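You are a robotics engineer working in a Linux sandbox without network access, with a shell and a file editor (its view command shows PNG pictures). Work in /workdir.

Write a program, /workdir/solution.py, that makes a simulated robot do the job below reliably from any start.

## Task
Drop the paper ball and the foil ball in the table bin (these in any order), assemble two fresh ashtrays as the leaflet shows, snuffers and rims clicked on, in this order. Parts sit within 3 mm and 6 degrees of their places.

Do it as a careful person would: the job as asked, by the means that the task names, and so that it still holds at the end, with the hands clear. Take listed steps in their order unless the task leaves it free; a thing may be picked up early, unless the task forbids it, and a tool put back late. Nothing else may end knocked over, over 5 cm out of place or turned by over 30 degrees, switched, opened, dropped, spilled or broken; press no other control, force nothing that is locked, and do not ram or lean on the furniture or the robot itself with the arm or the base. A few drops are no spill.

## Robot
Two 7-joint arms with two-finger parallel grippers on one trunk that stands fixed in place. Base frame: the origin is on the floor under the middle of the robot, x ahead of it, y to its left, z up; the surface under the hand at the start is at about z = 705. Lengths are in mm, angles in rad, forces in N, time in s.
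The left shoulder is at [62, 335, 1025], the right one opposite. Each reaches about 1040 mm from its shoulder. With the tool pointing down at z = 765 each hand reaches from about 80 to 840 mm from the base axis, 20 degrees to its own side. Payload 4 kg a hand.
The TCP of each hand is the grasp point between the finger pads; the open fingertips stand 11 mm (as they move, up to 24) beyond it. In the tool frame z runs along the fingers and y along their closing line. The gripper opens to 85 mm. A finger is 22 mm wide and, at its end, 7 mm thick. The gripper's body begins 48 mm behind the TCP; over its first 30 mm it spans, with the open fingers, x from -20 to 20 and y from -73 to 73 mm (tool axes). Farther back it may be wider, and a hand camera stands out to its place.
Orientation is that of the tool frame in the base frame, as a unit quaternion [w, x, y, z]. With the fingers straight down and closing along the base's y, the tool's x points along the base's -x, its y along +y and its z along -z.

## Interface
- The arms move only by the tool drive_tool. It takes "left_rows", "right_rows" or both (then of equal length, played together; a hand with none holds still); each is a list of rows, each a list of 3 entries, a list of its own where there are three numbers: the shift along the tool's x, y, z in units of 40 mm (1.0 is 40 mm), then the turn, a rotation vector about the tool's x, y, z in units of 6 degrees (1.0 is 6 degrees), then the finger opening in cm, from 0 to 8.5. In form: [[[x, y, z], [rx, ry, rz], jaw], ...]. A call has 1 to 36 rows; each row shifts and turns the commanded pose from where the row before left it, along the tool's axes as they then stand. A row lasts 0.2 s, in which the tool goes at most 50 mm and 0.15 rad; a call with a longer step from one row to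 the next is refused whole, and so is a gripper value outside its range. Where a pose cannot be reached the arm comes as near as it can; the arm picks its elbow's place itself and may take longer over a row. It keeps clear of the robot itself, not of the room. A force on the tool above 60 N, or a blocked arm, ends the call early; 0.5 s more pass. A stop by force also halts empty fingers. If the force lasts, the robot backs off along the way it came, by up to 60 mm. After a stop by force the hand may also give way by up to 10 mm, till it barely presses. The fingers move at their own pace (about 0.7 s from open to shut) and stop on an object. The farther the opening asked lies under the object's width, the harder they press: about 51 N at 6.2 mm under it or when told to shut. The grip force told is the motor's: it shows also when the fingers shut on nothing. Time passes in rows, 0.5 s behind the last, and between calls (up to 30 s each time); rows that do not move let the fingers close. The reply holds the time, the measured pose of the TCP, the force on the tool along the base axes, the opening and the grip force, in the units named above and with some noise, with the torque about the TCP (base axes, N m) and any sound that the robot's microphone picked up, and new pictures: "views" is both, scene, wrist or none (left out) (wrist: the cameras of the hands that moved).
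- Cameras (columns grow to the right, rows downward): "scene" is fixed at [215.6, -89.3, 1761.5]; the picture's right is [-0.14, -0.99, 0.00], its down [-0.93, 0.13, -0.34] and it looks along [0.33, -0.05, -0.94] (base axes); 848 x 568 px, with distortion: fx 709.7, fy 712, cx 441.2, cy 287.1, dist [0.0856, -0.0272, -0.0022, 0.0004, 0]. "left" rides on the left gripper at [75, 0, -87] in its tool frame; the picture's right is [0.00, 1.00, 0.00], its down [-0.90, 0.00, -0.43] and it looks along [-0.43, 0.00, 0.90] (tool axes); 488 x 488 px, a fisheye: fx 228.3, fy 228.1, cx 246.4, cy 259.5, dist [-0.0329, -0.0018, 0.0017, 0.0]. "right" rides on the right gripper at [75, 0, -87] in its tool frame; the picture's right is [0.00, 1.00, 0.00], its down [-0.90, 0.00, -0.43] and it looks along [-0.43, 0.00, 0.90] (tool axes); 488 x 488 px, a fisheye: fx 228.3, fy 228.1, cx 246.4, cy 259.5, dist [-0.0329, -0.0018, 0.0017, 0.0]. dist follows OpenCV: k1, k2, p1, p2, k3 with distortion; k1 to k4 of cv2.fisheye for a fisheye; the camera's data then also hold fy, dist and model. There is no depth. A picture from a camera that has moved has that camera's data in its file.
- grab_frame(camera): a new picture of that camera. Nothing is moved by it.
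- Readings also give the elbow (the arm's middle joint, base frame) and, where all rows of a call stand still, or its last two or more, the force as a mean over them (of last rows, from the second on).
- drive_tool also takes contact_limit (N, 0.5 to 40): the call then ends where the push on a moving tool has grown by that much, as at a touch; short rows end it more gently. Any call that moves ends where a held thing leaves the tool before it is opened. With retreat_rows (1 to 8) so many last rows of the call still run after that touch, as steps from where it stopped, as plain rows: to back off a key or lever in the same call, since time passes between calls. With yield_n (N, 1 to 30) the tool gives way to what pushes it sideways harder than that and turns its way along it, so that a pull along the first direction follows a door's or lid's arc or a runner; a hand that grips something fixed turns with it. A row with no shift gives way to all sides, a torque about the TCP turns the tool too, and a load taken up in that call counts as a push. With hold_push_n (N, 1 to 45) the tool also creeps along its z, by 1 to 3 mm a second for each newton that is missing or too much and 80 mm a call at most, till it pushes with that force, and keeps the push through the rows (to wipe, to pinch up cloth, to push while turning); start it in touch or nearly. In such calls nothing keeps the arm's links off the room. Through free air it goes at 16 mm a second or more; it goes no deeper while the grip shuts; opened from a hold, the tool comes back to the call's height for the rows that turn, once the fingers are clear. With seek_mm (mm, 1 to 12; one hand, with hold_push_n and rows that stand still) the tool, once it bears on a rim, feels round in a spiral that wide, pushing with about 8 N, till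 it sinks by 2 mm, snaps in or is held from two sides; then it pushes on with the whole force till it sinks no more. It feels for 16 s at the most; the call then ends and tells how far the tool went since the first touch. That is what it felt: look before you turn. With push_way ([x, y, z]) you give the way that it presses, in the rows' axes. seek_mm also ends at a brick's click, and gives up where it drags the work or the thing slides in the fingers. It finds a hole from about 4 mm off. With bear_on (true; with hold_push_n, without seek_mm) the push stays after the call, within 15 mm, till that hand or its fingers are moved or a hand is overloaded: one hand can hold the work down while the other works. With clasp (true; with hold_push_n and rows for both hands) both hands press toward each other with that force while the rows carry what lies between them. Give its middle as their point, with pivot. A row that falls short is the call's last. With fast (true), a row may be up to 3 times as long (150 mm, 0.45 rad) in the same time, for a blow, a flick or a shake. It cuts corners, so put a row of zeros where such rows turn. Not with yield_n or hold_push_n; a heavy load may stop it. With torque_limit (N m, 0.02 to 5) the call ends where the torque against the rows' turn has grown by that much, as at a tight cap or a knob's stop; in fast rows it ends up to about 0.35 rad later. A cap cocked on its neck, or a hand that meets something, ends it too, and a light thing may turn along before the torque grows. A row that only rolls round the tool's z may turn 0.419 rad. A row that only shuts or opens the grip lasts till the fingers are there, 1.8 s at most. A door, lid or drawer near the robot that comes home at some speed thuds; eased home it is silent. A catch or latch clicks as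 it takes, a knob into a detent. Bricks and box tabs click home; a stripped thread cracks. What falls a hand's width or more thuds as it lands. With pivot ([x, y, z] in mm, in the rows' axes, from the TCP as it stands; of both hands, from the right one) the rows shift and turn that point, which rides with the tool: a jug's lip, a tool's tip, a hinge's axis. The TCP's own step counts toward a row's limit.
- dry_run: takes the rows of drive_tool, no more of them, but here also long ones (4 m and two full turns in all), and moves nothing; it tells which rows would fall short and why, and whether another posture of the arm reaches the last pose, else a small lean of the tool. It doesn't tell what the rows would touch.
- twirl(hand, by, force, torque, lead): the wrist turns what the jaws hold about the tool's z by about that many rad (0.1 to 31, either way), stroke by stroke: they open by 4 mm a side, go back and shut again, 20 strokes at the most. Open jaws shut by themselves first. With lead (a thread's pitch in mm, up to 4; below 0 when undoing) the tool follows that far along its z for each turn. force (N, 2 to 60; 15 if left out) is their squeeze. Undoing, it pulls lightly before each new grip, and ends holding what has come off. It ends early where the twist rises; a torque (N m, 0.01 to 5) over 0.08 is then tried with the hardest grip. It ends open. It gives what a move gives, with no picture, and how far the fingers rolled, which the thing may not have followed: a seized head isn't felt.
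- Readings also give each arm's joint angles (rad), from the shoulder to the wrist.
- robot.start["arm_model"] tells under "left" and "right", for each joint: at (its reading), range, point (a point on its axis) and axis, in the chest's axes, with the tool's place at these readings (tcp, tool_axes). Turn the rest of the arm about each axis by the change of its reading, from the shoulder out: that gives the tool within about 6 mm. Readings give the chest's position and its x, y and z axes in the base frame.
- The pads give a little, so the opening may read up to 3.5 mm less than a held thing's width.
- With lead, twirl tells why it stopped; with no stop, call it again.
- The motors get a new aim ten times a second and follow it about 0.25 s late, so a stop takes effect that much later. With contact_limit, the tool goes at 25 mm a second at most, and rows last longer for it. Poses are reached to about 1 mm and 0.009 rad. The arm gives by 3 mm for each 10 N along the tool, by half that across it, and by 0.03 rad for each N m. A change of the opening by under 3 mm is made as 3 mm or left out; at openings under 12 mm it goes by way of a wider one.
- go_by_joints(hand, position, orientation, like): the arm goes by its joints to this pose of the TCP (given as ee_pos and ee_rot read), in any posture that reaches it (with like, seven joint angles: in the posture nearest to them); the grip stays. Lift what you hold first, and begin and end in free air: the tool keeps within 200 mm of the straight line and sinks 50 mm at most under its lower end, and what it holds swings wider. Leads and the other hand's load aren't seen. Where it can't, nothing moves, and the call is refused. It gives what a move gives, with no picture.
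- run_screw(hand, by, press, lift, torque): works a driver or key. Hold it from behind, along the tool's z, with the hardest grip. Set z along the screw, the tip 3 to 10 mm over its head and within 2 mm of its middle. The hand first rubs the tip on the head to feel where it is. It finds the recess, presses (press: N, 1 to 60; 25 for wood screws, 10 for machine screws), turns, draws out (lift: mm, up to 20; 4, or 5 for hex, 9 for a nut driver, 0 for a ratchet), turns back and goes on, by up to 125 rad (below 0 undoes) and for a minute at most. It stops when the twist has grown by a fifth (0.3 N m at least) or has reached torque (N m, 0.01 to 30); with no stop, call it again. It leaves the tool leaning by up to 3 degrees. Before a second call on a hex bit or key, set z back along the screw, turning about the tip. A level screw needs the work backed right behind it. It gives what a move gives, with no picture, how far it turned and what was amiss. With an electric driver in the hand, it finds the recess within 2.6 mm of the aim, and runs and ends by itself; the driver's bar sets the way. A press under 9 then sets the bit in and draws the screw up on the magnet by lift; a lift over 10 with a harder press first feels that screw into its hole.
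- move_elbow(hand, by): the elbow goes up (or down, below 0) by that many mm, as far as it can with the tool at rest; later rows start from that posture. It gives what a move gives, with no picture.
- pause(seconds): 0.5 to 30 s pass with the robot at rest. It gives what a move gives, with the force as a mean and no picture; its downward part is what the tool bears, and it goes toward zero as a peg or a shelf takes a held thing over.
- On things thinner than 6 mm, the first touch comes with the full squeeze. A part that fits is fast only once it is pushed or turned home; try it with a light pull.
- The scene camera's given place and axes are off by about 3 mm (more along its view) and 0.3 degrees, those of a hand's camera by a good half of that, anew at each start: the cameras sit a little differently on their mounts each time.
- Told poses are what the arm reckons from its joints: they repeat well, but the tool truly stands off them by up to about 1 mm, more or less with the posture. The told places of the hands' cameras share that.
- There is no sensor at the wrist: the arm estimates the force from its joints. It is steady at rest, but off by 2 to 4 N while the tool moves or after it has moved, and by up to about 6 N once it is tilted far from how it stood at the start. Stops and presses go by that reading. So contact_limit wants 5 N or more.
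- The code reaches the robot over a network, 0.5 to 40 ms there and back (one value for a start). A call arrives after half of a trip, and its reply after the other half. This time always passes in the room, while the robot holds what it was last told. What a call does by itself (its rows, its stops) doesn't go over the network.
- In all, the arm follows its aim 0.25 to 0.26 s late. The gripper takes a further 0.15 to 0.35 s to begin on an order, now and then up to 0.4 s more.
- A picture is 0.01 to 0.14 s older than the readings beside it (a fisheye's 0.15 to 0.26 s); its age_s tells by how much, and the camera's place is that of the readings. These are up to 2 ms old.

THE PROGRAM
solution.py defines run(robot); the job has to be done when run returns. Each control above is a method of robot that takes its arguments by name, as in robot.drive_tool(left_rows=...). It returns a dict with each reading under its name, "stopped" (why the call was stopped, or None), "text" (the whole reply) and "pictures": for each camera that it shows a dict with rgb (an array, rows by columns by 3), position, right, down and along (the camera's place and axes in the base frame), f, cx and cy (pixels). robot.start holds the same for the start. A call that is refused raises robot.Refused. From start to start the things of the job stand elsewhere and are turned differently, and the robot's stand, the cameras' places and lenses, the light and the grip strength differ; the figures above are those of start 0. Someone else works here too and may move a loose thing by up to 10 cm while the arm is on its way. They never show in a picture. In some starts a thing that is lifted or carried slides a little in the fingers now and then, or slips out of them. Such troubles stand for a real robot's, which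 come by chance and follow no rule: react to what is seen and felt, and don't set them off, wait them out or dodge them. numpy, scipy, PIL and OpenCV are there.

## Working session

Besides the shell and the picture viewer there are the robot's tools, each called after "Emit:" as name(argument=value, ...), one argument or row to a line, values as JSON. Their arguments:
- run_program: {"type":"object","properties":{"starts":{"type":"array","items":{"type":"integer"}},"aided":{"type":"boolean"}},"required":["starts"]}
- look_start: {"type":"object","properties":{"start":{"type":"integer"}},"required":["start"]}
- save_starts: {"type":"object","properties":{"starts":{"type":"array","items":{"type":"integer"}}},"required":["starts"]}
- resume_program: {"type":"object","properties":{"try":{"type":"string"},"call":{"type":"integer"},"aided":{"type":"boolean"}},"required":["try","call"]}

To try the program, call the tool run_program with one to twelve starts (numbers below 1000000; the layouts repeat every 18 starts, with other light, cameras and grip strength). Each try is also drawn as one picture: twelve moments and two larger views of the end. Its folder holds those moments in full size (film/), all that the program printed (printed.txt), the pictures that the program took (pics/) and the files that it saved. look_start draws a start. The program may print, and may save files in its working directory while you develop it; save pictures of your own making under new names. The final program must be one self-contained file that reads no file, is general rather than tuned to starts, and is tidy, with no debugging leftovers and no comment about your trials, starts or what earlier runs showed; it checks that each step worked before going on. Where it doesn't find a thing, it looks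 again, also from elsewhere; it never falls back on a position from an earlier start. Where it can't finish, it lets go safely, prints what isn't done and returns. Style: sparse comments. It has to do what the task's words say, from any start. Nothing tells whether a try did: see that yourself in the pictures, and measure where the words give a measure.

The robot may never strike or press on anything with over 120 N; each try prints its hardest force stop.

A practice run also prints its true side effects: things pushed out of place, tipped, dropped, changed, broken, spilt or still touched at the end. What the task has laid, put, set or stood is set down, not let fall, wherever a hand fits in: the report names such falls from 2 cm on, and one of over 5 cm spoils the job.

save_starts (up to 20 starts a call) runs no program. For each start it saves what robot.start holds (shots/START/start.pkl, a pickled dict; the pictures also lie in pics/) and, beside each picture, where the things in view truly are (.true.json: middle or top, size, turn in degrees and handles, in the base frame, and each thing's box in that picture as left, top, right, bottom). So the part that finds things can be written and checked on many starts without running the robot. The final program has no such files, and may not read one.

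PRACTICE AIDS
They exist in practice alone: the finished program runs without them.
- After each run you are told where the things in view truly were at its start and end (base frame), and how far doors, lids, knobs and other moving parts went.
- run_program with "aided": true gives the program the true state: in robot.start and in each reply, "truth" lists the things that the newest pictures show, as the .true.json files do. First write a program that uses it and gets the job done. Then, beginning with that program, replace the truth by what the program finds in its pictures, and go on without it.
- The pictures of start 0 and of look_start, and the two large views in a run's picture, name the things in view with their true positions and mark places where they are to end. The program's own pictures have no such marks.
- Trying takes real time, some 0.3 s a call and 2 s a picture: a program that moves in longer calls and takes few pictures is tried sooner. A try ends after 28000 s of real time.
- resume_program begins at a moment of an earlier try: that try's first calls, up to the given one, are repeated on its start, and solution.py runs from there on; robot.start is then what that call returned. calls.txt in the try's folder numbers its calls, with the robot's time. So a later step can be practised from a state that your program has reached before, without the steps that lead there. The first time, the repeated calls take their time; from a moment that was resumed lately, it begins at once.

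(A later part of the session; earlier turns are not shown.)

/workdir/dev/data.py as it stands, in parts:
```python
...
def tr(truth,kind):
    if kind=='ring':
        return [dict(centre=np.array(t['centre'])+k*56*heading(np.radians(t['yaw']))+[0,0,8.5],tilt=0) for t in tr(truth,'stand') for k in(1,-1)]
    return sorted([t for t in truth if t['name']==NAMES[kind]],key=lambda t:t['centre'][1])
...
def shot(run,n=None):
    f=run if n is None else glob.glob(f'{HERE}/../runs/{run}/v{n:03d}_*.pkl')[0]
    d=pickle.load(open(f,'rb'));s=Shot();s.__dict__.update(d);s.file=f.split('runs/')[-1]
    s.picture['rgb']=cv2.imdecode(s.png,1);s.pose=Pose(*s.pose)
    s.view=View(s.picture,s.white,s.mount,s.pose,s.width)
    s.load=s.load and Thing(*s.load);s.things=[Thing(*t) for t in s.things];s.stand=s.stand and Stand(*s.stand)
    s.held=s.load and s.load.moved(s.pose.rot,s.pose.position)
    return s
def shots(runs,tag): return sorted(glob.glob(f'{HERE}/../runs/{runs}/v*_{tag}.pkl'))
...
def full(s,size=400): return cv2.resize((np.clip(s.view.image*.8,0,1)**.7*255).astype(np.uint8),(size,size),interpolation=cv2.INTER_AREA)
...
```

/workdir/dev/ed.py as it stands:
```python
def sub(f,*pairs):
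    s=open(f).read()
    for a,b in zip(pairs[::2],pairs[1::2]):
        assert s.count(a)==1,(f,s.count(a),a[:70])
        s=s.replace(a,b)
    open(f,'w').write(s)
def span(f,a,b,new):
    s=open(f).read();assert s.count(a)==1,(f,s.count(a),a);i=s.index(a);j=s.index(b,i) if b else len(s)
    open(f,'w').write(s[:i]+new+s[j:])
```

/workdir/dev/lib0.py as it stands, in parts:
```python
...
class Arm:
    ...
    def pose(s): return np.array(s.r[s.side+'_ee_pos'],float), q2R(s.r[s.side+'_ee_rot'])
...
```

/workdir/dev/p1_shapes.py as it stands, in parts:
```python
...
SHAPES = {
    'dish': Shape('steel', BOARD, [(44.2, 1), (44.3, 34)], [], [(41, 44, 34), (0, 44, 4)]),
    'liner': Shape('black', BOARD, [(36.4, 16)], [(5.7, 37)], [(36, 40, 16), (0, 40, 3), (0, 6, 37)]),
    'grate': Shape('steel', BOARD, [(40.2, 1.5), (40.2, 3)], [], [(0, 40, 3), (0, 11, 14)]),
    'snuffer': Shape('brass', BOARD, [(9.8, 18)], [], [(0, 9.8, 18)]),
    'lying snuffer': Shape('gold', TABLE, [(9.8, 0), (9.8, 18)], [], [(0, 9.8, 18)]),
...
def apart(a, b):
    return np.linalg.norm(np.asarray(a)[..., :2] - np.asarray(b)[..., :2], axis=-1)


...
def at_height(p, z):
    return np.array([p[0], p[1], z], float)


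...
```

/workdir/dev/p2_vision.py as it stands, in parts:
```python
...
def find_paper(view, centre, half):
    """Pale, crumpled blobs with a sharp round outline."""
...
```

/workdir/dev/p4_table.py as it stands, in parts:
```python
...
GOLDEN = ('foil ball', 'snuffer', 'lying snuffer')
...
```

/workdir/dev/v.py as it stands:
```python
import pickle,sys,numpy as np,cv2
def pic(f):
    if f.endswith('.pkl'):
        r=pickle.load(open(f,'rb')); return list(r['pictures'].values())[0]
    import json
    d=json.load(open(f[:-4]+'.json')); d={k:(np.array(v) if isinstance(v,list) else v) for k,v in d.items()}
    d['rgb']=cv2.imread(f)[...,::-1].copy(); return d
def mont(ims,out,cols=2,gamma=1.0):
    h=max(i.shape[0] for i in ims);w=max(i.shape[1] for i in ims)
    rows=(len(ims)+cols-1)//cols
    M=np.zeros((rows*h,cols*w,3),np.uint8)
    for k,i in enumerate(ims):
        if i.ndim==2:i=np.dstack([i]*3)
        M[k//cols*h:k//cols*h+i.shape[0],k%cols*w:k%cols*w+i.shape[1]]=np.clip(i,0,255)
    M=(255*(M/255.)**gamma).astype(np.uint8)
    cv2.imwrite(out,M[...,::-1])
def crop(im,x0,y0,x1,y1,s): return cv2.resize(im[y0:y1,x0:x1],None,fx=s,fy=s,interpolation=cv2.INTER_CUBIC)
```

Emit:
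run_program(
  starts=[56,57,59,61,62,63,64,66,70,71],
  aided=true,
)

```text
start 56: the program ran to its end; ended at 223 s after 154 calls; force stops 0; side effects: none; picture: runs/013_start56/film.png
truly, at the start (base frame, mm): paper ball middle [639.0, 139.0, 720.0], turned -98.0 degrees; table bin middle [629.0, -102.0, 755.0], turned -86.0 degrees; foil ball middle [591.0, 13.0, 716.0], turned -47.0 degrees; ashtray stand middle [480.0, 110.0, 716.0], turned -87.0 degrees; steel dish middle [372.0, 360.0, 730.0], turned 103.0 degrees; black liner middle [565.0, 299.0, 730.0], turned 169.0 degrees; steel grate middle [548.0, 410.0, 720.0], turned 163.0 degrees; steel dish middle [367.0, -92.0, 730.0], turned 54.0 degrees; black liner middle [508.0, -102.0, 731.0], turned -90.0 degrees; steel grate middle [508.0, -234.0, 720.0], turned -90.0 degrees; brass snuffer middle [390.0, 228.0, 714.0], turned 175.0 degrees; notched rim middle [424.0, 483.0, 720.0], turned 169.0 degrees; brass snuffer middle [489.0, -316.0, 714.0], turned 0.0 degrees; notched rim middle [393.0, -234.0, 720.0], turned -180.0 degrees; green parts board middle [448.0, 368.0, 709.0], turned -90.0 degrees; green parts board middle [448.0, -168.0, 709.0], turned -90.0 degrees
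truly, at the end (base frame, mm): paper ball middle [612.0, -75.0, 718.0], turned 35.0 degrees; table bin middle [629.0, -102.0, 755.0], turned -86.0 degrees; foil ball middle [642.0, -125.0, 723.0], turned -137.0 degrees; ashtray stand middle [480.0, 110.0, 716.0], turned -87.0 degrees; steel dish middle [372.0, 360.0, 730.0], turned 103.0 degrees; black liner middle [565.0, 299.0, 730.0], turned 169.0 degrees; steel grate middle [548.0, 410.0, 720.0], turned 163.0 degrees; steel dish middle [367.0, -92.0, 730.0], turned 54.0 degrees; black liner middle [508.0, -102.0, 731.0], turned -90.0 degrees; steel grate middle [508.0, -234.0, 720.0], turned -90.0 degrees; brass snuffer middle [390.0, 228.0, 714.0], turned 175.0 degrees; notched rim middle [424.0, 483.0, 720.0], turned 169.0 degrees; brass snuffer middle [489.0, -316.0, 714.0], turned 0.0 degrees; notched rim middle [393.0, -234.0, 720.0], turned -180.0 degrees; green parts board middle [448.0, -168.0, 709.0], turned -90.0 degrees; paper scrap middle [654.0, -286.0, 715.0], its own corners [[661.0, -266.0, 717.0], [633.0, -283.0, 709.0], [649.0, -304.0, 710.0], [671.0, -288.0, 710.0]], 100% lying open
    self.fetch_part(hand, kind)
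    ~~~~~~~~~~~~~~~^^^^^^^^^^^^
  File "solution.py", line 1366, in fetch_part
    thing, view = table.locate(hand, [kind, 'lying ' + kind])
                  ~~~~~~~~~~~~^^^^^^^^^^^^^^^^^^^^^^^^^^^^^^^
  File "solution.py", line 1485, in f
    r=old(self,*a,**k);after(self,r,*a);return r
  File "solution.py", line 951, in locate
    doubtful = [t.middle for t in self.things if t.radius < 20 and t.shape.colour == SHAPES[kinds[-1]].colour
                                                                                     ~~~~~~^^^^^^^^^^^
KeyError: 'lying dish'

83 DROP foil ball; 87 M foil ball slipped out; 103 M paper ball is not where it was seen; 130 DROP paper ball; 135 M paper ball slipped out; not seen in bin

start 57: the program ran to its end; ended at 128 s after 78 calls; force stops 0; side effects: none; picture: runs/013_start57/film.png
truly, at the start (base frame, mm): paper ball middle [575.0, -94.0, 720.0], turned -90.0 degrees; table bin middle [578.0, -280.0, 755.0], turned -85.0 degrees; foil ball middle [633.0, -186.0, 716.0], turned 102.0 degrees; ashtray stand middle [420.0, -97.0, 716.0], turned 81.0 degrees; steel dish middle [340.0, 102.0, 730.0], turned -90.0 degrees; black liner middle [509.0, 114.0, 731.0], turned 93.0 degrees; steel grate middle [453.0, 267.0, 720.0], turned -8.0 degrees; steel dish middle [313.0, -317.0, 730.0], turned -46.0 degrees; black liner middle [458.0, -302.0, 731.0], turned -90.0 degrees; steel grate middle [458.0, -434.0, 720.0], turned -90.0 degrees; brass snuffer middle [402.0, 168.0, 722.0], turned 180.0 degrees; notched rim middle [343.0, 234.0, 720.0], turned 180.0 degrees; brass snuffer middle [402.0, -368.0, 722.0], turned 180.0 degrees; notched rim middle [321.0, -479.0, 719.0], turned -128.0 degrees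; green parts board middle [398.0, -368.0, 709.0], turned -90.0 degrees; shallow used ashtray middle [575.0, -120.0, 717.0], turned -90.0 degrees
truly, at the end (base frame, mm): paper ball middle [601.0, -298.0, 721.0], turned -142.0 degrees; table bin middle [578.0, -280.0, 755.0], turned -85.0 degrees; foil ball middle [552.0, -287.0, 719.0], turned 128.0 degrees; ashtray stand middle [420.0, -97.0, 716.0], turned 81.0 degrees; steel dish middle [340.0, 102.0, 730.0], turned -90.0 degrees; black liner middle [509.0, 114.0, 731.0], turned 93.0 degrees; steel grate middle [453.0, 267.0, 720.0], turned -8.0 degrees; steel dish middle [313.0, -317.0, 730.0], turned -46.0 degrees; black liner middle [458.0, -302.0, 731.0], turned -90.0 degrees; steel grate middle [458.0, -434.0, 720.0], turned -90.0 degrees; brass snuffer middle [402.0, 168.0, 722.0], turned 180.0 degrees; notched rim middle [343.0, 234.0, 720.0], turned 180.0 degrees; brass snuffer middle [402.0, -368.0, 722.0], turned 180.0 degrees; notched rim middle [321.0, -479.0, 719.0], turned -128.0 degrees; green parts board middle [398.0, -368.0, 709.0], turned -90.0 degrees; green parts board middle [398.0, 168.0, 709.0], turned -90.0 degrees
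    self.fetch_part(hand, kind)
    ~~~~~~~~~~~~~~~^^^^^^^^^^^^
  File "solution.py", line 1366, in fetch_part
    thing, view = table.locate(hand, [kind, 'lying ' + kind])
                  ~~~~~~~~~~~~^^^^^^^^^^^^^^^^^^^^^^^^^^^^^^^
  File "solution.py", line 1485, in f
    r=old(self,*a,**k);after(self,r,*a);return r
  File "solution.py", line 951, in locate
    doubtful = [t.middle for t in self.things if t.radius < 20 and t.shape.colour == SHAPES[kinds[-1]].colour
                                                                                     ~~~~~~^^^^^^^^^^^
KeyError: 'lying dish'

86 DROP foil ball; 90 M foil ball slipped out

start 59: the program ran to its end; ended at 233 s after 150 calls; force stops 0; side effects: none; picture: runs/013_start59/film.png
truly, at the start (base frame, mm): paper ball middle [742.0, -91.0, 720.0], turned -90.0 degrees; table bin middle [734.0, -298.0, 755.0], turned -88.0 degrees; foil ball middle [756.0, -136.0, 720.0], turned 127.0 degrees; ashtray stand middle [573.0, -100.0, 716.0], turned -90.0 degrees; steel dish middle [490.0, 102.0, 730.0], turned -90.0 degrees; black liner middle [641.0, 121.0, 731.0], turned 162.0 degrees; steel grate middle [608.0, 290.0, 720.0], turned -5.0 degrees; steel dish middle [493.0, -315.0, 730.0], turned 20.0 degrees; black liner middle [617.0, -271.0, 731.0], turned 86.0 degrees; steel grate middle [608.0, -434.0, 720.0], turned -90.0 degrees; brass snuffer middle [461.0, 174.0, 722.0], turned -117.0 degrees; notched rim middle [489.0, 263.0, 720.0], turned -160.0 degrees; brass snuffer middle [633.0, -358.0, 722.0], turned -22.0 degrees; notched rim middle [462.0, -496.0, 718.0], turned -123.0 degrees; green parts board middle [548.0, -368.0, 709.0], turned -90.0 degrees; green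 parts board middle [548.0, 168.0, 709.0], turned -90.0 degrees
truly, at the end (base frame, mm): paper ball middle [763.0, -313.0, 720.0], turned 93.0 degrees; table bin middle [734.0, -298.0, 755.0], turned -88.0 degrees; foil ball middle [707.0, -296.0, 720.0], turned -28.0 degrees; ashtray stand middle [573.0, -100.0, 716.0], turned -90.0 degrees; steel dish middle [490.0, 102.0, 730.0], turned -90.0 degrees; black liner middle [641.0, 121.0, 731.0], turned 162.0 degrees; steel grate middle [608.0, 290.0, 720.0], turned -5.0 degrees; steel dish middle [493.0, -315.0, 730.0], turned 20.0 degrees; black liner middle [617.0, -271.0, 731.0], turned 86.0 degrees; steel grate middle [608.0, -434.0, 720.0], turned -90.0 degrees; brass snuffer middle [461.0, 174.0, 722.0], turned -117.0 degrees; notched rim middle [489.0, 263.0, 720.0], turned -160.0 degrees; brass snuffer middle [633.0, -358.0, 722.0], turned -22.0 degrees; notched rim middle [462.0, -496.0, 718.0], turned -123.0 degrees; green parts board middle [548.0, -368.0, 709.0], turned -90.0 degrees; shallow used ashtray middle [742.0, -117.0, 717.0], turned -90.0 degrees
    self.fetch_part(hand, kind)
    ~~~~~~~~~~~~~~~^^^^^^^^^^^^
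  File "solution.py", line 1366, in fetch_part
    thing, view = table.locate(hand, [kind, 'lying ' + kind])
                  ~~~~~~~~~~~~^^^^^^^^^^^^^^^^^^^^^^^^^^^^^^^
  File "solution.py", line 1485, in f
    r=old(self,*a,**k);after(self,r,*a);return r
  File "solution.py", line 951, in locate
    doubtful = [t.middle for t in self.things if t.radius < 20 and t.shape.colour == SHAPES[kinds[-1]].colour
                                                                                     ~~~~~~^^^^^^^^^^^
KeyError: 'lying dish'

85 DROP foil ball; 89 M foil ball slipped out; not seen in bin; 194 M paper ball is not where it was seen

start 61: the program ran to its end; ended at 159 s after 102 calls; force stops 0; side effects: none; picture: runs/013_start61/film.png
truly, at the start (base frame, mm): paper ball middle [753.0, -66.0, 720.0], turned -90.0 degrees; table bin middle [730.0, -255.0, 755.0], turned -91.0 degrees; foil ball middle [697.0, -42.0, 716.0], turned 22.0 degrees; ashtray stand middle [570.0, -54.0, 716.0], turned -90.0 degrees; steel dish middle [490.0, 152.0, 730.0], turned -90.0 degrees; black liner middle [646.0, 134.0, 731.0], turned 19.0 degrees; steel grate middle [644.0, 273.0, 720.0], turned -87.0 degrees; steel dish middle [490.0, -252.0, 730.0], turned -90.0 degrees; black liner middle [608.0, -252.0, 731.0], turned -90.0 degrees; steel grate middle [608.0, -384.0, 720.0], turned -90.0 degrees; brass snuffer middle [602.0, 364.0, 714.0], turned 177.0 degrees; notched rim middle [469.0, 316.0, 719.0], turned -51.0 degrees; brass snuffer middle [552.0, -318.0, 722.0], turned 180.0 degrees; notched rim middle [465.0, -411.0, 720.0], turned -139.0 degrees; green parts board middle [548.0, -318.0, 709.0], turned -90.0 degrees; green parts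 board middle [548.0, 218.0, 709.0], turned -90.0 degrees
truly, at the end (base frame, mm): paper ball middle [736.0, -263.0, 720.0], turned -139.0 degrees; table bin middle [730.0, -255.0, 755.0], turned -91.0 degrees; foil ball middle [756.0, -248.0, 720.0], turned 168.0 degrees; ashtray stand middle [570.0, -54.0, 716.0], turned -90.0 degrees; steel dish middle [490.0, 152.0, 730.0], turned -90.0 degrees; black liner middle [646.0, 134.0, 731.0], turned 19.0 degrees; steel grate middle [644.0, 273.0, 720.0], turned -87.0 degrees; steel dish middle [490.0, -252.0, 730.0], turned -90.0 degrees; black liner middle [608.0, -252.0, 731.0], turned -90.0 degrees; steel grate middle [608.0, -384.0, 720.0], turned -90.0 degrees; brass snuffer middle [602.0, 364.0, 714.0], turned 177.0 degrees; notched rim middle [469.0, 316.0, 719.0], turned -51.0 degrees; brass snuffer middle [552.0, -318.0, 722.0], turned 180.0 degrees; notched rim middle [465.0, -411.0, 720.0], turned -139.0 degrees; green parts board middle [548.0, -318.0, 709.0], turned -90.0 degrees; shallow used ashtray middle [755.0, -95.0, 717.0], turned -90.0 degrees
    self.fetch_part(hand, kind)
    ~~~~~~~~~~~~~~~^^^^^^^^^^^^
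  File "solution.py", line 1366, in fetch_part
    thing, view = table.locate(hand, [kind, 'lying ' + kind])
                  ~~~~~~~~~~~~^^^^^^^^^^^^^^^^^^^^^^^^^^^^^^^
  File "solution.py", line 1485, in f
    r=old(self,*a,**k);after(self,r,*a);return r
  File "solution.py", line 951, in locate
    doubtful = [t.middle for t in self.things if t.radius < 20 and t.shape.colour == SHAPES[kinds[-1]].colour
                                                                                     ~~~~~~^^^^^^^^^^^
KeyError: 'lying dish'

119 DROP paper ball; 122 M paper ball slipped out; not seen in bin

start 62: the program ran to its end; ended at 185 s after 125 calls; force stops 0; side effects: none; picture: runs/013_start62/film.png
truly, at the start (base frame, mm): paper ball middle [530.0, -97.0, 720.0], turned -91.0 degrees; table bin middle [588.0, -285.0, 755.0], turned -90.0 degrees; foil ball middle [505.0, -161.0, 720.0], turned -105.0 degrees; ashtray stand middle [379.0, -99.0, 716.0], turned -91.0 degrees; steel dish middle [340.0, 102.0, 730.0], turned -90.0 degrees; black liner middle [458.0, 102.0, 731.0], turned -90.0 degrees; steel grate middle [489.0, 213.0, 720.0], turned -143.0 degrees; steel dish middle [335.0, -285.0, 730.0], turned -15.0 degrees; black liner middle [458.0, -302.0, 731.0], turned -90.0 degrees; steel grate middle [458.0, -434.0, 720.0], turned -90.0 degrees; brass snuffer middle [402.0, 168.0, 722.0], turned 180.0 degrees; notched rim middle [343.0, 234.0, 720.0], turned 180.0 degrees; brass snuffer middle [402.0, -368.0, 722.0], turned 180.0 degrees; notched rim middle [343.0, -434.0, 720.0], turned 180.0 degrees; green parts board middle [398.0, -368.0, 709.0], turned -90.0 degrees; ashtray middle [598.0, -497.0, 724.0], turned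 -166.0 degrees
truly, at the end (base frame, mm): paper ball middle [592.0, -317.0, 721.0], turned -177.0 degrees; table bin middle [588.0, -285.0, 755.0], turned -90.0 degrees; foil ball middle [588.0, -261.0, 719.0], turned 166.0 degrees; ashtray stand middle [379.0, -99.0, 716.0], turned -91.0 degrees; steel dish middle [340.0, 102.0, 730.0], turned -90.0 degrees; black liner middle [458.0, 102.0, 731.0], turned -90.0 degrees; steel grate middle [489.0, 213.0, 720.0], turned -143.0 degrees; steel dish middle [335.0, -285.0, 730.0], turned -15.0 degrees; black liner middle [458.0, -302.0, 731.0], turned -90.0 degrees; steel grate middle [458.0, -434.0, 720.0], turned -90.0 degrees; brass snuffer middle [402.0, 168.0, 722.0], turned 180.0 degrees; notched rim middle [343.0, 234.0, 720.0], turned 180.0 degrees; brass snuffer middle [402.0, -368.0, 722.0], turned 180.0 degrees; notched rim middle [343.0, -434.0, 720.0], turned 180.0 degrees; shallow used ashtray middle [530.0, -123.0, 717.0], turned -91.0 degrees; green parts board middle [398.0, -368.0, 709.0], turned -90.0 degrees
    self.fetch_part(hand, kind)
    ~~~~~~~~~~~~~~~^^^^^^^^^^^^
  File "solution.py", line 1366, in fetch_part
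    thing, view = table.locate(hand, [kind, 'lying ' + kind])
                  ~~~~~~~~~~~~^^^^^^^^^^^^^^^^^^^^^^^^^^^^^^^
  File "solution.py", line 1485, in f
    r=old(self,*a,**k);after(self,r,*a);return r
  File "solution.py", line 951, in locate
    doubtful = [t.middle for t in self.things if t.radius < 20 and t.shape.colour == SHAPES[kinds[-1]].colour
                                                                                     ~~~~~~^^^^^^^^^^^
KeyError: 'lying dish'

87 M foil ball was missed; 146 DROP paper ball; 149 M paper ball slipped out; not seen in bin

start 63: the program ran to its end; ended at 128 s after 79 calls; force stops 0; side effects: none; picture: runs/013_start63/film.png
truly, at the start (base frame, mm): paper ball middle [723.0, -37.0, 720.0], turned -79.0 degrees; table bin middle [738.0, -235.0, 755.0], turned -90.0 degrees; foil ball middle [718.0, -93.0, 720.0], turned 50.0 degrees; ashtray stand middle [572.0, -44.0, 716.0], turned -94.0 degrees; steel dish middle [482.0, 148.0, 730.0], turned -89.0 degrees; black liner middle [618.0, 166.0, 731.0], turned 18.0 degrees; steel grate middle [650.0, 314.0, 719.0], turned -37.0 degrees; steel dish middle [490.0, -252.0, 730.0], turned -90.0 degrees; black liner middle [624.0, -226.0, 731.0], turned -79.0 degrees; steel grate middle [608.0, -384.0, 720.0], turned -90.0 degrees; brass snuffer middle [492.0, 221.0, 722.0], turned -100.0 degrees; notched rim middle [483.0, 319.0, 720.0], turned -81.0 degrees; brass snuffer middle [626.0, -301.0, 722.0], turned 150.0 degrees; notched rim middle [493.0, -384.0, 720.0], turned 180.0 degrees; green parts board middle [548.0, -318.0, 709.0], turned -90.0 degrees; green parts board middle [539.0, 215.0, 709.0], turned -89.0 degrees
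truly, at the end (base frame, mm): paper ball middle [741.0, -209.0, 721.0], turned -139.0 degrees; table bin middle [738.0, -235.0, 755.0], turned -90.0 degrees; foil ball middle [741.0, -251.0, 720.0], turned 19.0 degrees; ashtray stand middle [513.0, -50.0, 716.0], turned -88.0 degrees; steel dish middle [482.0, 148.0, 730.0], turned -89.0 degrees; black liner middle [618.0, 166.0, 731.0], turned 18.0 degrees; steel grate middle [650.0, 314.0, 719.0], turned -37.0 degrees; steel dish middle [490.0, -252.0, 730.0], turned -90.0 degrees; black liner middle [624.0, -226.0, 731.0], turned -79.0 degrees; steel grate middle [608.0, -384.0, 720.0], turned -90.0 degrees; brass snuffer middle [492.0, 221.0, 722.0], turned -100.0 degrees; notched rim middle [483.0, 319.0, 720.0], turned -81.0 degrees; brass snuffer middle [626.0, -301.0, 722.0], turned 150.0 degrees; notched rim middle [493.0, -384.0, 720.0], turned 180.0 degrees; green parts board middle [548.0, -318.0, 709.0], turned -90.0 degrees; paper scrap middle [754.0, -437.0, 715.0], its own corners [[761.0, -417.0, 717.0], [733.0, -433.0, 709.0], [748.0, -455.0, 710.0], [771.0, -438.0, 710.0]], 100% lying open
    self.fetch_part(hand, kind)
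    ~~~~~~~~~~~~~~~^^^^^^^^^^^^
  File "solution.py", line 1366, in fetch_part
    thing, view = table.locate(hand, [kind, 'lying ' + kind])
                  ~~~~~~~~~~~~^^^^^^^^^^^^^^^^^^^^^^^^^^^^^^^
  File "solution.py", line 1485, in f
    r=old(self,*a,**k);after(self,r,*a);return r
  File "solution.py", line 951, in locate
    doubtful = [t.middle for t in self.things if t.radius < 20 and t.shape.colour == SHAPES[kinds[-1]].colour
                                                                                     ~~~~~~^^^^^^^^^^^
KeyError: 'lying dish'

116 DROP paper ball; 121 M paper ball slipped out

start 64: the program ran to its end; ended at 290 s after 177 calls; force stops 0; side effects: none; picture: runs/013_start64/film.png
truly, at the start (base frame, mm): paper ball middle [738.0, 88.0, 720.0], turned -71.0 degrees; table bin middle [727.0, -145.0, 755.0], turned -90.0 degrees; foil ball middle [674.0, -41.0, 716.0], turned -80.0 degrees; ashtray stand middle [529.0, 44.0, 716.0], turned 52.0 degrees; steel dish middle [454.0, 265.0, 730.0], turned 95.0 degrees; black liner middle [604.0, 256.0, 731.0], turned -94.0 degrees; steel grate middle [614.0, 388.0, 720.0], turned -94.0 degrees; steel dish middle [490.0, -152.0, 730.0], turned -90.0 degrees; black liner middle [608.0, -152.0, 731.0], turned -90.0 degrees; steel grate middle [608.0, -284.0, 720.0], turned -90.0 degrees; brass snuffer middle [632.0, 468.0, 714.0], turned 0.0 degrees; notched rim middle [475.0, 433.0, 719.0], turned 109.0 degrees; brass snuffer middle [490.0, -230.0, 722.0], turned -38.0 degrees; notched rim middle [476.0, -312.0, 720.0], turned 103.0 degrees; green parts board middle [548.0, -218.0, 709.0], turned -90.0 degrees; green parts board middle [549.0, 327.0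, 709.0], turned -94.0 degrees
truly, at the end (base frame, mm): paper ball middle [746.0, -172.0, 721.0], turned -114.0 degrees; table bin middle [727.0, -145.0, 755.0], turned -90.0 degrees; foil ball middle [718.0, -133.0, 720.0], turned 166.0 degrees; ashtray stand middle [529.0, 44.0, 716.0], turned 52.0 degrees; steel dish middle [454.0, 265.0, 730.0], turned 95.0 degrees; black liner middle [604.0, 256.0, 731.0], turned -94.0 degrees; steel grate middle [614.0, 388.0, 720.0], turned -94.0 degrees; steel dish middle [490.0, -152.0, 730.0], turned -90.0 degrees; black liner middle [608.0, -152.0, 731.0], turned -90.0 degrees; steel grate middle [608.0, -284.0, 720.0], turned -90.0 degrees; brass snuffer middle [632.0, 468.0, 714.0], turned 0.0 degrees; notched rim middle [475.0, 433.0, 719.0], turned 109.0 degrees; brass snuffer middle [490.0, -230.0, 722.0], turned -38.0 degrees; notched rim middle [476.0, -312.0, 720.0], turned 103.0 degrees; green parts board middle [548.0, -218.0, 709.0], turned -90.0 degrees; paper scrap middle [754.0, -337.0, 715.0], its own corners [[761.0, -317.0, 717.0], [733.0, -333.0, 709.0], [748.0, -355.0, 710.0], [771.0, -338.0, 710.0]], 100% lying open
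    self.fetch_part(hand, kind)
    ~~~~~~~~~~~~~~~^^^^^^^^^^^^
  File "solution.py", line 1366, in fetch_part
    thing, view = table.locate(hand, [kind, 'lying ' + kind])
                  ~~~~~~~~~~~~^^^^^^^^^^^^^^^^^^^^^^^^^^^^^^^
  File "solution.py", line 1485, in f
    r=old(self,*a,**k);after(self,r,*a);return r
  File "solution.py", line 951, in locate
    doubtful = [t.middle for t in self.things if t.radius < 20 and t.shape.colour == SHAPES[kinds[-1]].colour
                                                                                     ~~~~~~^^^^^^^^^^^
KeyError: 'lying dish'

84 DROP foil ball; 88 M foil ball slipped out; not seen in bin; 116 M fingers do not get round the foil ball; not seen in bin; 141 M fingers do not get round the foil ball; not seen in bin; 167 M fingers do not get round the foil ball; not seen in bin; 191 M fingers do not get round the foil ball; not seen in bin; 251 DROP paper ball; 255 M paper ball slipped out; not seen in bin

start 66: the program ran to its end; ended at 321 s after 230 calls; force stops 1, the hardest at 68 N; side effects: used dish was pushed out of place; picture: runs/013_start66/film.png
truly, at the start (base frame, mm): paper ball middle [577.0, 14.0, 720.0], turned -77.0 degrees; table bin middle [631.0, -167.0, 755.0], turned -86.0 degrees; foil ball middle [565.0, -34.0, 720.0], turned 19.0 degrees; ashtray stand middle [428.0, -5.0, 716.0], turned -90.0 degrees; steel dish middle [390.0, 202.0, 730.0], turned -90.0 degrees; black liner middle [532.0, 221.0, 731.0], turned -31.0 degrees; steel grate middle [546.0, 355.0, 720.0], turned 61.0 degrees; steel dish middle [379.0, -224.0, 730.0], turned -87.0 degrees; black liner middle [491.0, -201.0, 731.0], turned -165.0 degrees; steel grate middle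 [498.0, -393.0, 720.0], turned 2.0 degrees; brass snuffer middle [452.0, 268.0, 722.0], turned 180.0 degrees; notched rim middle [402.0, 370.0, 720.0], turned 27.0 degrees; brass snuffer middle [533.0, -273.0, 722.0], turned 12.0 degrees; notched rim middle [371.0, -400.0, 719.0], turned 4.0 degrees; green parts board middle [441.0, -287.0, 709.0], turned -87.0 degrees; green parts board middle [448.0, 268.0, 709.0], turned -90.0 degrees
truly, at the end (base frame, mm): paper ball middle [392.0, -175.0, 762.0], turned 157.0 degrees; table bin middle [636.0, -167.0, 755.0], turned -81.0 degrees; foil ball middle [428.0, -202.0, 762.0], turned -5.0 degrees; ashtray stand middle [428.0, -5.0, 716.0], turned -90.0 degrees; steel dish middle [390.0, 202.0, 730.0], turned -90.0 degrees; black liner middle [532.0, 221.0, 731.0], turned -31.0 degrees; steel grate middle [546.0, 355.0, 720.0], turned 61.0 degrees; steel dish middle [379.0, -224.0, 730.0], turned -87.0 degrees; black liner middle [491.0, -201.0, 731.0], turned -165.0 degrees; steel grate middle [498.0, -393.0, 720.0], turned 2.0 degrees; brass snuffer middle [452.0, 268.0, 722.0], turned 180.0 degrees; notched rim middle [402.0, 370.0, 720.0], turned 27.0 degrees; brass snuffer middle [533.0, -273.0, 722.0], turned 12.0 degrees; notched rim middle [371.0, -400.0, 719.0], turned 4.0 degrees; green parts board middle [441.0, -287.0, 709.0], turned -87.0 degrees; green parts board middle [448.0, 268.0, 709.0], turned -90.0 degrees
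Stopped, as the foil ball did not get into the bin. Not done: the foil ball in the bin, the paper ball in the bin, the right dish, the left dish, the right liner, the left liner, the right grate, the left grate, the right snuffer, the left snuffer, the right rim, the left rim.
t get into the bin; 170 M bin is not where it was seen; 179 M bin is not where it was seen; 189 M bin is not where it was seen; 200 M bin is not where it was seen; 210 M bin is not where it was seen; 214 MISHAP a move was stopped; 222 M bin is not where it was seen; 226 MISHAP a move was stopped; 235 M bin is not where it was seen; 248 M bin is not where it was seen; 251 MISHAP a move was stopped; 261 M foil ball did not get into the bin; 271 M bin is not where it was seen; 285 M foil ball did not get into the bin; 295 M foil ball did not get into the bin; 304 M foil ball did not get into the bin; 315 STOP  the force on the tool passed its limit at 68 N (the re; 315 MISHAP a move was stopped

start 70: the program ran to its end; ended at 171 s after 114 calls; force stops 0; side effects: none; picture: runs/013_start70/film.png
truly, at the start (base frame, mm): paper ball middle [629.0, 67.0, 720.0], turned -58.0 degrees; table bin middle [621.0, -132.0, 755.0], turned -88.0 degrees; foil ball middle [657.0, 23.0, 720.0], turned -58.0 degrees; ashtray stand middle [454.0, 46.0, 716.0], turned -96.0 degrees; steel dish middle [390.0, 252.0, 730.0], turned -90.0 degrees; black liner middle [508.0, 252.0, 731.0], turned -90.0 degrees; steel grate middle [554.0, 370.0, 720.0], turned 22.0 degrees; steel dish middle [367.0, -142.0, 730.0], turned 86.0 degrees; black liner middle [496.0, -153.0, 731.0], turned -91.0 degrees; steel grate middle [495.0, -285.0, 720.0], turned -91.0 degrees; brass snuffer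 middle [468.0, 349.0, 722.0], turned 49.0 degrees; notched rim middle [385.0, 435.0, 720.0], turned -178.0 degrees; brass snuffer middle [440.0, -219.0, 722.0], turned 179.0 degrees; notched rim middle [355.0, -313.0, 720.0], turned 33.0 degrees; green parts board middle [448.0, 318.0, 709.0], turned -90.0 degrees; green parts board middle [436.0, -219.0, 709.0], turned -91.0 degrees
truly, at the end (base frame, mm): paper ball middle [618.0, -165.0, 718.0], turned -24.0 degrees; table bin middle [621.0, -132.0, 755.0], turned -88.0 degrees; foil ball middle [648.0, -117.0, 720.0], turned 164.0 degrees; ashtray stand middle [454.0, 46.0, 716.0], turned -96.0 degrees; steel dish middle [390.0, 252.0, 730.0], turned -90.0 degrees; black liner middle [508.0, 252.0, 731.0], turned -90.0 degrees; steel grate middle [554.0, 370.0, 720.0], turned 22.0 degrees; steel dish middle [367.0, -142.0, 730.0], turned 86.0 degrees; black liner middle [496.0, -153.0, 731.0], turned -91.0 degrees; steel grate middle [495.0, -285.0, 720.0], turned -91.0 degrees; brass snuffer middle [468.0, 349.0, 722.0], turned 49.0 degrees; notched rim middle [385.0, 435.0, 720.0], turned -178.0 degrees; brass snuffer middle [440.0, -219.0, 722.0], turned 179.0 degrees; notched rim middle [355.0, -313.0, 720.0], turned 33.0 degrees; green parts board middle [436.0, -219.0, 709.0], turned -91.0 degrees; green parts board middle [448.0, 318.0, 709.0], turned -90.0 degrees
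    self.fetch_part(hand, kind)
    ~~~~~~~~~~~~~~~^^^^^^^^^^^^
  File "solution.py", line 1366, in fetch_part
    thing, view = table.locate(hand, [kind, 'lying ' + kind])
                  ~~~~~~~~~~~~^^^^^^^^^^^^^^^^^^^^^^^^^^^^^^^
  File "solution.py", line 1485, in f
    r=old(self,*a,**k);after(self,r,*a);return r
  File "solution.py", line 951, in locate
    doubtful = [t.middle for t in self.things if t.radius < 20 and t.shape.colour == SHAPES[kinds[-1]].colour
                                                                                     ~~~~~~^^^^^^^^^^^
KeyError: 'lying dish'

82 DROP foil ball; 86 M foil ball slipped out; 104 M paper ball is not where it was seen; 118 M paper ball is not where it was seen; 133 M paper ball is not where it was seen

start 71: the program ran to its end; ended at 163 s after 102 calls; force stops 0; side effects: none; picture: runs/013_start71/film.png
truly, at the start (base frame, mm): paper ball middle [751.0, -42.0, 720.0], turned -61.0 degrees; table bin middle [729.0, -234.0, 755.0], turned -92.0 degrees; foil ball middle [777.0, -87.0, 720.0], turned -61.0 degrees; ashtray stand middle [557.0, -51.0, 716.0], turned -88.0 degrees; steel dish middle [474.0, 141.0, 730.0], turned 86.0 degrees; black liner middle [605.0, 137.0, 731.0], turned 154.0 degrees; steel grate middle [642.0, 290.0, 720.0], turned -88.0 degrees; steel dish middle [490.0, -252.0, 730.0], turned -90.0 degrees; black liner middle [608.0, -252.0, 731.0], turned -90.0 degrees; steel grate middle [608.0, -384.0, 720.0], turned -90.0 degrees; brass snuffer middle [583.0, 215.0, 722.0], turned -176.0 degrees; notched rim middle [454.0, 351.0, 718.0], turned 149.0 degrees; brass snuffer middle [506.0, -340.0, 722.0], turned 53.0 degrees; notched rim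 middle [493.0, -439.0, 720.0], turned -1.0 degrees; green parts board middle [548.0, -318.0, 709.0], turned -90.0 degrees; green parts board middle [536.0, 223.0, 709.0], turned -89.0 degrees
truly, at the end (base frame, mm): paper ball middle [739.0, -253.0, 721.0], turned 24.0 degrees; table bin middle [729.0, -234.0, 755.0], turned -92.0 degrees; foil ball middle [699.0, -236.0, 720.0], turned 45.0 degrees; ashtray stand middle [557.0, -51.0, 716.0], turned -88.0 degrees; steel dish middle [474.0, 141.0, 730.0], turned 86.0 degrees; black liner middle [605.0, 137.0, 731.0], turned 154.0 degrees; steel grate middle [642.0, 290.0, 720.0], turned -88.0 degrees; steel dish middle [490.0, -252.0, 730.0], turned -90.0 degrees; black liner middle [608.0, -252.0, 731.0], turned -90.0 degrees; steel grate middle [608.0, -384.0, 720.0], turned -90.0 degrees; brass snuffer middle [583.0, 215.0, 722.0], turned -176.0 degrees; notched rim middle [454.0, 351.0, 718.0], turned 149.0 degrees; notched rim middle [493.0, -439.0, 720.0], turned -1.0 degrees; green parts board middle [548.0, -318.0, 709.0], turned -90.0 degrees; shallow used ashtray middle [764.0, -64.0, 717.0], turned -61.0 degrees; green parts board middle [536.0, 223.0, 709.0], turned -89.0 degrees
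    self.fetch_part(hand, kind)
    ~~~~~~~~~~~~~~~^^^^^^^^^^^^
  File "solution.py", line 1366, in fetch_part
    thing, view = table.locate(hand, [kind, 'lying ' + kind])
                  ~~~~~~~~~~~~^^^^^^^^^^^^^^^^^^^^^^^^^^^^^^^
  File "solution.py", line 1485, in f
    r=old(self,*a,**k);after(self,r,*a);return r
  File "solution.py", line 951, in locate
    doubtful = [t.middle for t in self.things if t.radius < 20 and t.shape.colour == SHAPES[kinds[-1]].colour
                                                                                     ~~~~~~^^^^^^^^^^^
KeyError: 'lying dish'

89 DROP foil ball; 92 M foil ball slipped out; not seen in bin; 153 DROP paper ball; 158 M paper ball slipped out
```

```bash
cd /workdir/dev; python3 - <<'E'
from ed import *
sub('p4_table.py',"if t.radius < 20 and t.shape.colour == SHAPES[kinds[-1]].colour","if t.kind in (GOLDEN if kinds[0] in GOLDEN else kinds)")
E
cd ../runs; grep "known tray\|known.*ball" 013_start66/log.txt | cut -c1-130; sed -n '/located bin/,$p' 013_start66/log.txt | head -14 | cut -c1-130; echo; grep -B7 "do not get round" 013_start64/log.txt | grep -v "look\|grip" | cut -c1-120 | head -12; echo; grep -h "located paper\|MISHAP the paper" 013_start70/log.txt 013_start56/log.txt  013_start59/log.txt | cut -c1-120; cd ../dev; cat > t_a.py <<'E'
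from data import *
ims=[]
for f in shots('013_start66','pick_ball')[:1]+shots('013_start64','pick_ball')[1:2]+shots('013_start70','pick_ball')[1:3]:
    n=int(f.split('/v')[-1][:3]);r=f.split('/')[-2]
    for s in (shot(r,n-1),shot(f)): ims.append(full(s,350))
    print(f[-32:],[(t.kind,t.middle.round(),round(t.score,2)) for t in s.things if apart(t.foot,s.pose.position)<100],tr(s.truth,'tray')[0]['centre'])
mont(ims,'../view/b.png',4)
E
python3 t_a.py
```

```text
  65.4 c34  known tray [582.1  -8.4 718.2] tilt 0.1 sc 0.74
  65.4 c34  known paper ball [576.5  19.5 719. ] tilt 0.0 sc 0.91 ERR [-0.5  5.5 -1. ] true tilt 0 yaw -77.0
  65.4 c34  known foil ball [563.5 -30.2 719. ] tilt 0.0 sc 0.98 ERR [-1.5  3.8 -1. ] true tilt 0 yaw 19.0
  65.4 c34  known tray [ 632.  -388.9  717. ] tilt 0.0 sc 0.53
  68.9 c37 located bin [ 629.5 -166.1  754.1] tilt 0.0 sc 1.00 ERR [-1.5  0.9 -0.9] true tilt 0 yaw -86.0
  72.0 c40  look 12 locate right [563.3 -33.7 889.4] yaw 20 twist -0.23 [ 0.2  0.8 -0.5  1.6  0.5  0.9 -0.6]
  72.0 c40 located foil ball [563.8 -33.1 719. ] tilt 0.0 sc 1.03 ERR [-1.2  0.9 -1. ] true tilt 0 yaw 19.0
  75.2 c43  look 13 pick_ball right [612.4  23.9 876.6] yaw 50 twist 0.33 [ 0.2  1.  -0.6  1.3  0.6  1.1 -0.1]
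  77.0 c44  grip 46.0 46.4 0.1
  80.4 c45  feel False [563.9 -32.3 736.8] left [0.1 0.8 1.3] F [0.9 1.3 1.4] None
  82.3 c46  grip 22.5 25.6 16.5
  83.3 c47 INJECT ('right', 'foil ball') 2 9
  85.1 c48 HEARD thud {}
  86.6 c49 MISHAP the foil ball slipped out
  91.8 c54  look 14 locate right [ 628.1 -166.9  934.8] yaw 30 twist 0.27 [-0.1  0.8 -0.6  1.5  0.5  1.  -0.1]
  91.8 c54 located bin [ 629.8 -166.3  753.9] tilt 0.0 sc 1.00 ERR [-1.2  0.7 -1.1] true tilt 0 yaw -86.0
  91.8 c54 in bin False
  94.6 c57  look 15 locate right [ 602.8 -113.4  889.6] yaw 20 twist -0.05 [ 0.1  0.8 -0.6  1.6  0.5  0.9 -0.5]

 102.6 c63 located foil ball [522.1 -77.6 719. ] tilt 0.0 sc 1.03 ERR [0.1 3.4 2. ] true tilt 77 yaw -35.0
 102.6 c63  choose pick_ball cost 73.3 [522.1 -77.6 731.5] [-0.  0.  0. 90.]
 102.6 c63  choose pick_ball cost 70.7 [522.1 -77.6 731.5] [-0.  0.  0. 90.]
 115.7 c68  feel True [522.2 -77.6 743.8] left [ 0.1 -0.  12.3] F [-2.1 -0.7  1.2] None
 115.7 c68 MISHAP the fingers do not get round the foil ball
--
 126.0 c76 located foil ball [524.5 -81.  719. ] tilt 0.0 sc 1.00 ERR [ 2.5 -0.   2. ] true tilt 77 yaw -35.0
 126.0 c76  choose pick_ball cost 76.0 [524.5 -81.  731.5] [ -0.   0.   0. -90.]
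 126.0 c76  choose pick_ball cost 74.0 [523.9 -77.6 731.5] [ -0.   0.   0. -80.]
 141.1 c82  feel True [524.9 -77.7 743.7] left [ 1.  -0.1 12.2] F [-0.1 -0.3  0.2] None
 141.1 c82 MISHAP the fingers do not get round the foil ball
--

  97.5 c60 located paper ball [628.9  68.8 719. ] tilt 0.0 sc 0.78 ERR [-0.1  1.8 -1. ] true tilt 0 yaw -58.0
 103.8 c65 MISHAP the paper ball is not where it was seen
 114.0 c73 located paper ball [628.5  68.  719. ] tilt 0.0 sc 0.66 ERR [-0.5  1.  -1. ] true tilt 0 yaw -58.0
 118.3 c76 MISHAP the paper ball is not where it was seen
 128.3 c84 located paper ball [629.5  69.2 719. ] tilt 0.0 sc 1.03 ERR [ 0.5  2.2 -1. ] true tilt 0 yaw -58.0
 133.3 c87 MISHAP the paper ball is not where it was seen
 143.9 c95 located paper ball [628.7  68.  719. ] tilt 0.0 sc 0.98 ERR [-0.3  1.  -1. ] true tilt 0 yaw -58.0
  99.2 c60 located paper ball [637.9 138.6 719. ] tilt 0.0 sc 0.74 ERR [-1.1 -0.4 -1. ] true tilt 0 yaw -98.0
 102.6 c63 MISHAP the paper ball is not where it was seen
 115.3 c74 located paper ball [616.2  91.3 719. ] tilt 0.0 sc 1.19 ERR [-0.8 -0.7 -2. ] true tilt 0 yaw -91.0
 134.6 c85 MISHAP the paper ball slipped out
 196.2 c135 located paper ball [659.9  11.4 719. ] tilt 0.0 sc 0.77 ERR [-0.1 -1.6  2. ] true tilt 104 yaw 4.0
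 189.2 c121 located paper ball [742.6 -87.2 719. ] tilt 0.0 sc 0.73 ERR [-1.4 -0.2 -1. ] true tilt 0 yaw -91.0
 194.0 c124 MISHAP the paper ball is not where it was seen
 204.2 c132 located paper ball [744.6 -87.5 719. ] tilt 0.0 sc 0.34 ERR [ 0.6 -0.5 -1. ] true tilt 0 yaw -91.0
s/013_start66/v013_pick_ball.pkl [('tray', array([582., -10., 718.]), np.float64(0.69)), ('paper ball', array([576.,  15., 719.]), np.float64(0.67)), ('foil ball', array([564., -33., 720.]), np.float32(1.03))] [583.0, -11.0, 717.0]Traceback (most recent call last):
  File "/workdir/dev/t_a.py", line 6, in <module>
    print(f[-32:],[(t.kind,t.middle.round(),round(t.score,2)) for t in s.things if apart(t.foot,s.pose.position)<100],tr(s.truth,'tray')[0]['centre'])
                                                                                                                      ~~~~~~~~~~~~~~~~~~^^^
IndexError: list index out of range
```

View /workdir/view/b.png

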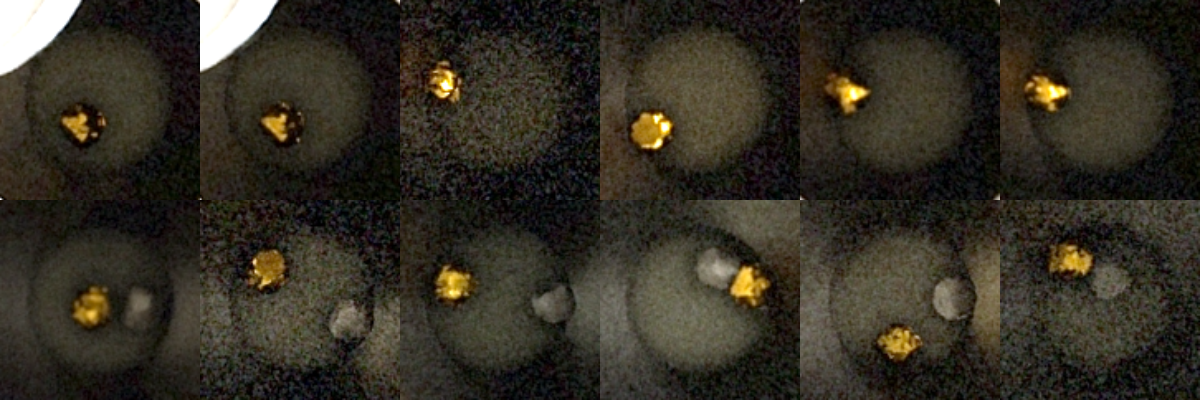

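```bash
cd /workdir/dev; sed -n '/look 15 /,$p' ../runs/013_start66/log.txt | head -14 | cut -c1-130; cat > t_a.py <<'E'
from data import *
ims=[]
for f in shots('013_start66','pick_ball')[1:2]+shots('013_start64','pick_ball')[1:2]+shots('013_start70','pick_ball')[1:3]:
    n=int(f.split('/v')[-1][:3]);r=f.split('/')[-2]
    for s in (shot(r,n-1),shot(f)): ims.append(full(s,350))
    print(f[-32:],[(t.kind,t.middle.round().tolist(),'%.2f'%t.score) for t in s.things if apart(t.foot,s.pose.position)<100],[q['centre'] for q in tr(s.truth,'tray')])
    print([(t.middle,t.score) for t in find_paper(s.view,at_height(s.pose.position,720.5),30)])
mont(ims,'../view/b.png',4)
E
python3 t_a.py
```

```text
  94.6 c57  look 15 locate right [ 602.8 -113.4  889.6] yaw 20 twist -0.05 [ 0.1  0.8 -0.6  1.6  0.5  0.9 -0.5]
  97.8 c60  look 16 locate right [545.7  16.8 888.2] yaw 20 twist -0.32 [ 0.4  0.9 -0.5  1.5  0.5  0.9 -0.7]
  97.8 c60 located foil ball [547.4  12.4 719. ] tilt 0.0 sc 1.04 ERR [-1.6  0.4  0. ] true tilt 152 yaw 91.0
  97.8 c60  choose pick_ball cost 45.2 [547.4  12.4 735.5] [-0.  0.  0. 10.]
  97.8 c60  choose pick_ball cost 46.1 [547.4  12.4 735.5] [ -0.   0.   0. -10.]
 103.6 c63  look 17 pick_ball right [619.2  25.1 877.6] yaw 10 twist -0.45 [ 0.4  1.  -0.5  1.2  0.5  1.  -0.7]
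 105.2 c64  grip 46.0 46.4 0.2
 108.2 c65  feel True [547.1  12.5 750.3] left [-0.3  0.1 14.8] F [1.5 0.1 1.5] None
 108.2 c65 MISHAP the fingers do not get round the foil ball
 114.3 c70  look 18 locate right [ 628.2 -167.6  933.5] yaw 10 twist -0.13 [-0.   0.8 -0.5  1.5  0.4  1.  -0.5]
 114.3 c70 located bin [ 629.5 -166.2  753.9] tilt 0.0 sc 1.00 ERR [-1.5  0.8 -1.1] true tilt 0 yaw -86.0
 114.3 c70 in bin False
 117.8 c73  look 19 locate right [546.2  11.7 888.8] yaw 20 twist -0.31 [ 0.3  0.8 -0.5  1.5  0.5  0.9 -0.7]
 117.8 c73 located foil ball [548.5  10.6 719. ] tilt 0.0 sc 1.04 ERR [-0.5 -1.4  0. ] true tilt 152 yaw 91.0
s/013_start66/v017_pick_ball.pkl [('paper ball', [576.0, 15.0, 719.0], '0.67'), ('tray', [582.0, -10.0, 718.0], '0.74'), ('paper ball', [591.0, 38.0, 719.0], '1.06'), ('foil ball', [547.0, 12.0, 720.0], '1.04')] [[583.0, -11.0, 717.0]]
[]
s/013_start64/v018_pick_ball.pkl [('dish', [491.0, -153.0, 730.0], '0.93'), ('foil ball', [522.0, -78.0, 716.0], '1.03')] []
[]
s/013_start70/v017_pick_ball.pkl [('tray', [643.0, 46.0, 718.0], '0.87'), ('paper ball', [629.0, 69.0, 720.0], '0.78')] [[643.0, 45.0, 717.0]]
[]
s/013_start70/v020_pick_ball.pkl [('tray', [643.0, 46.0, 718.0], '0.85'), ('paper ball', [628.0, 68.0, 720.0], '0.66')] [[643.0, 45.0, 717.0]]
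[]
```

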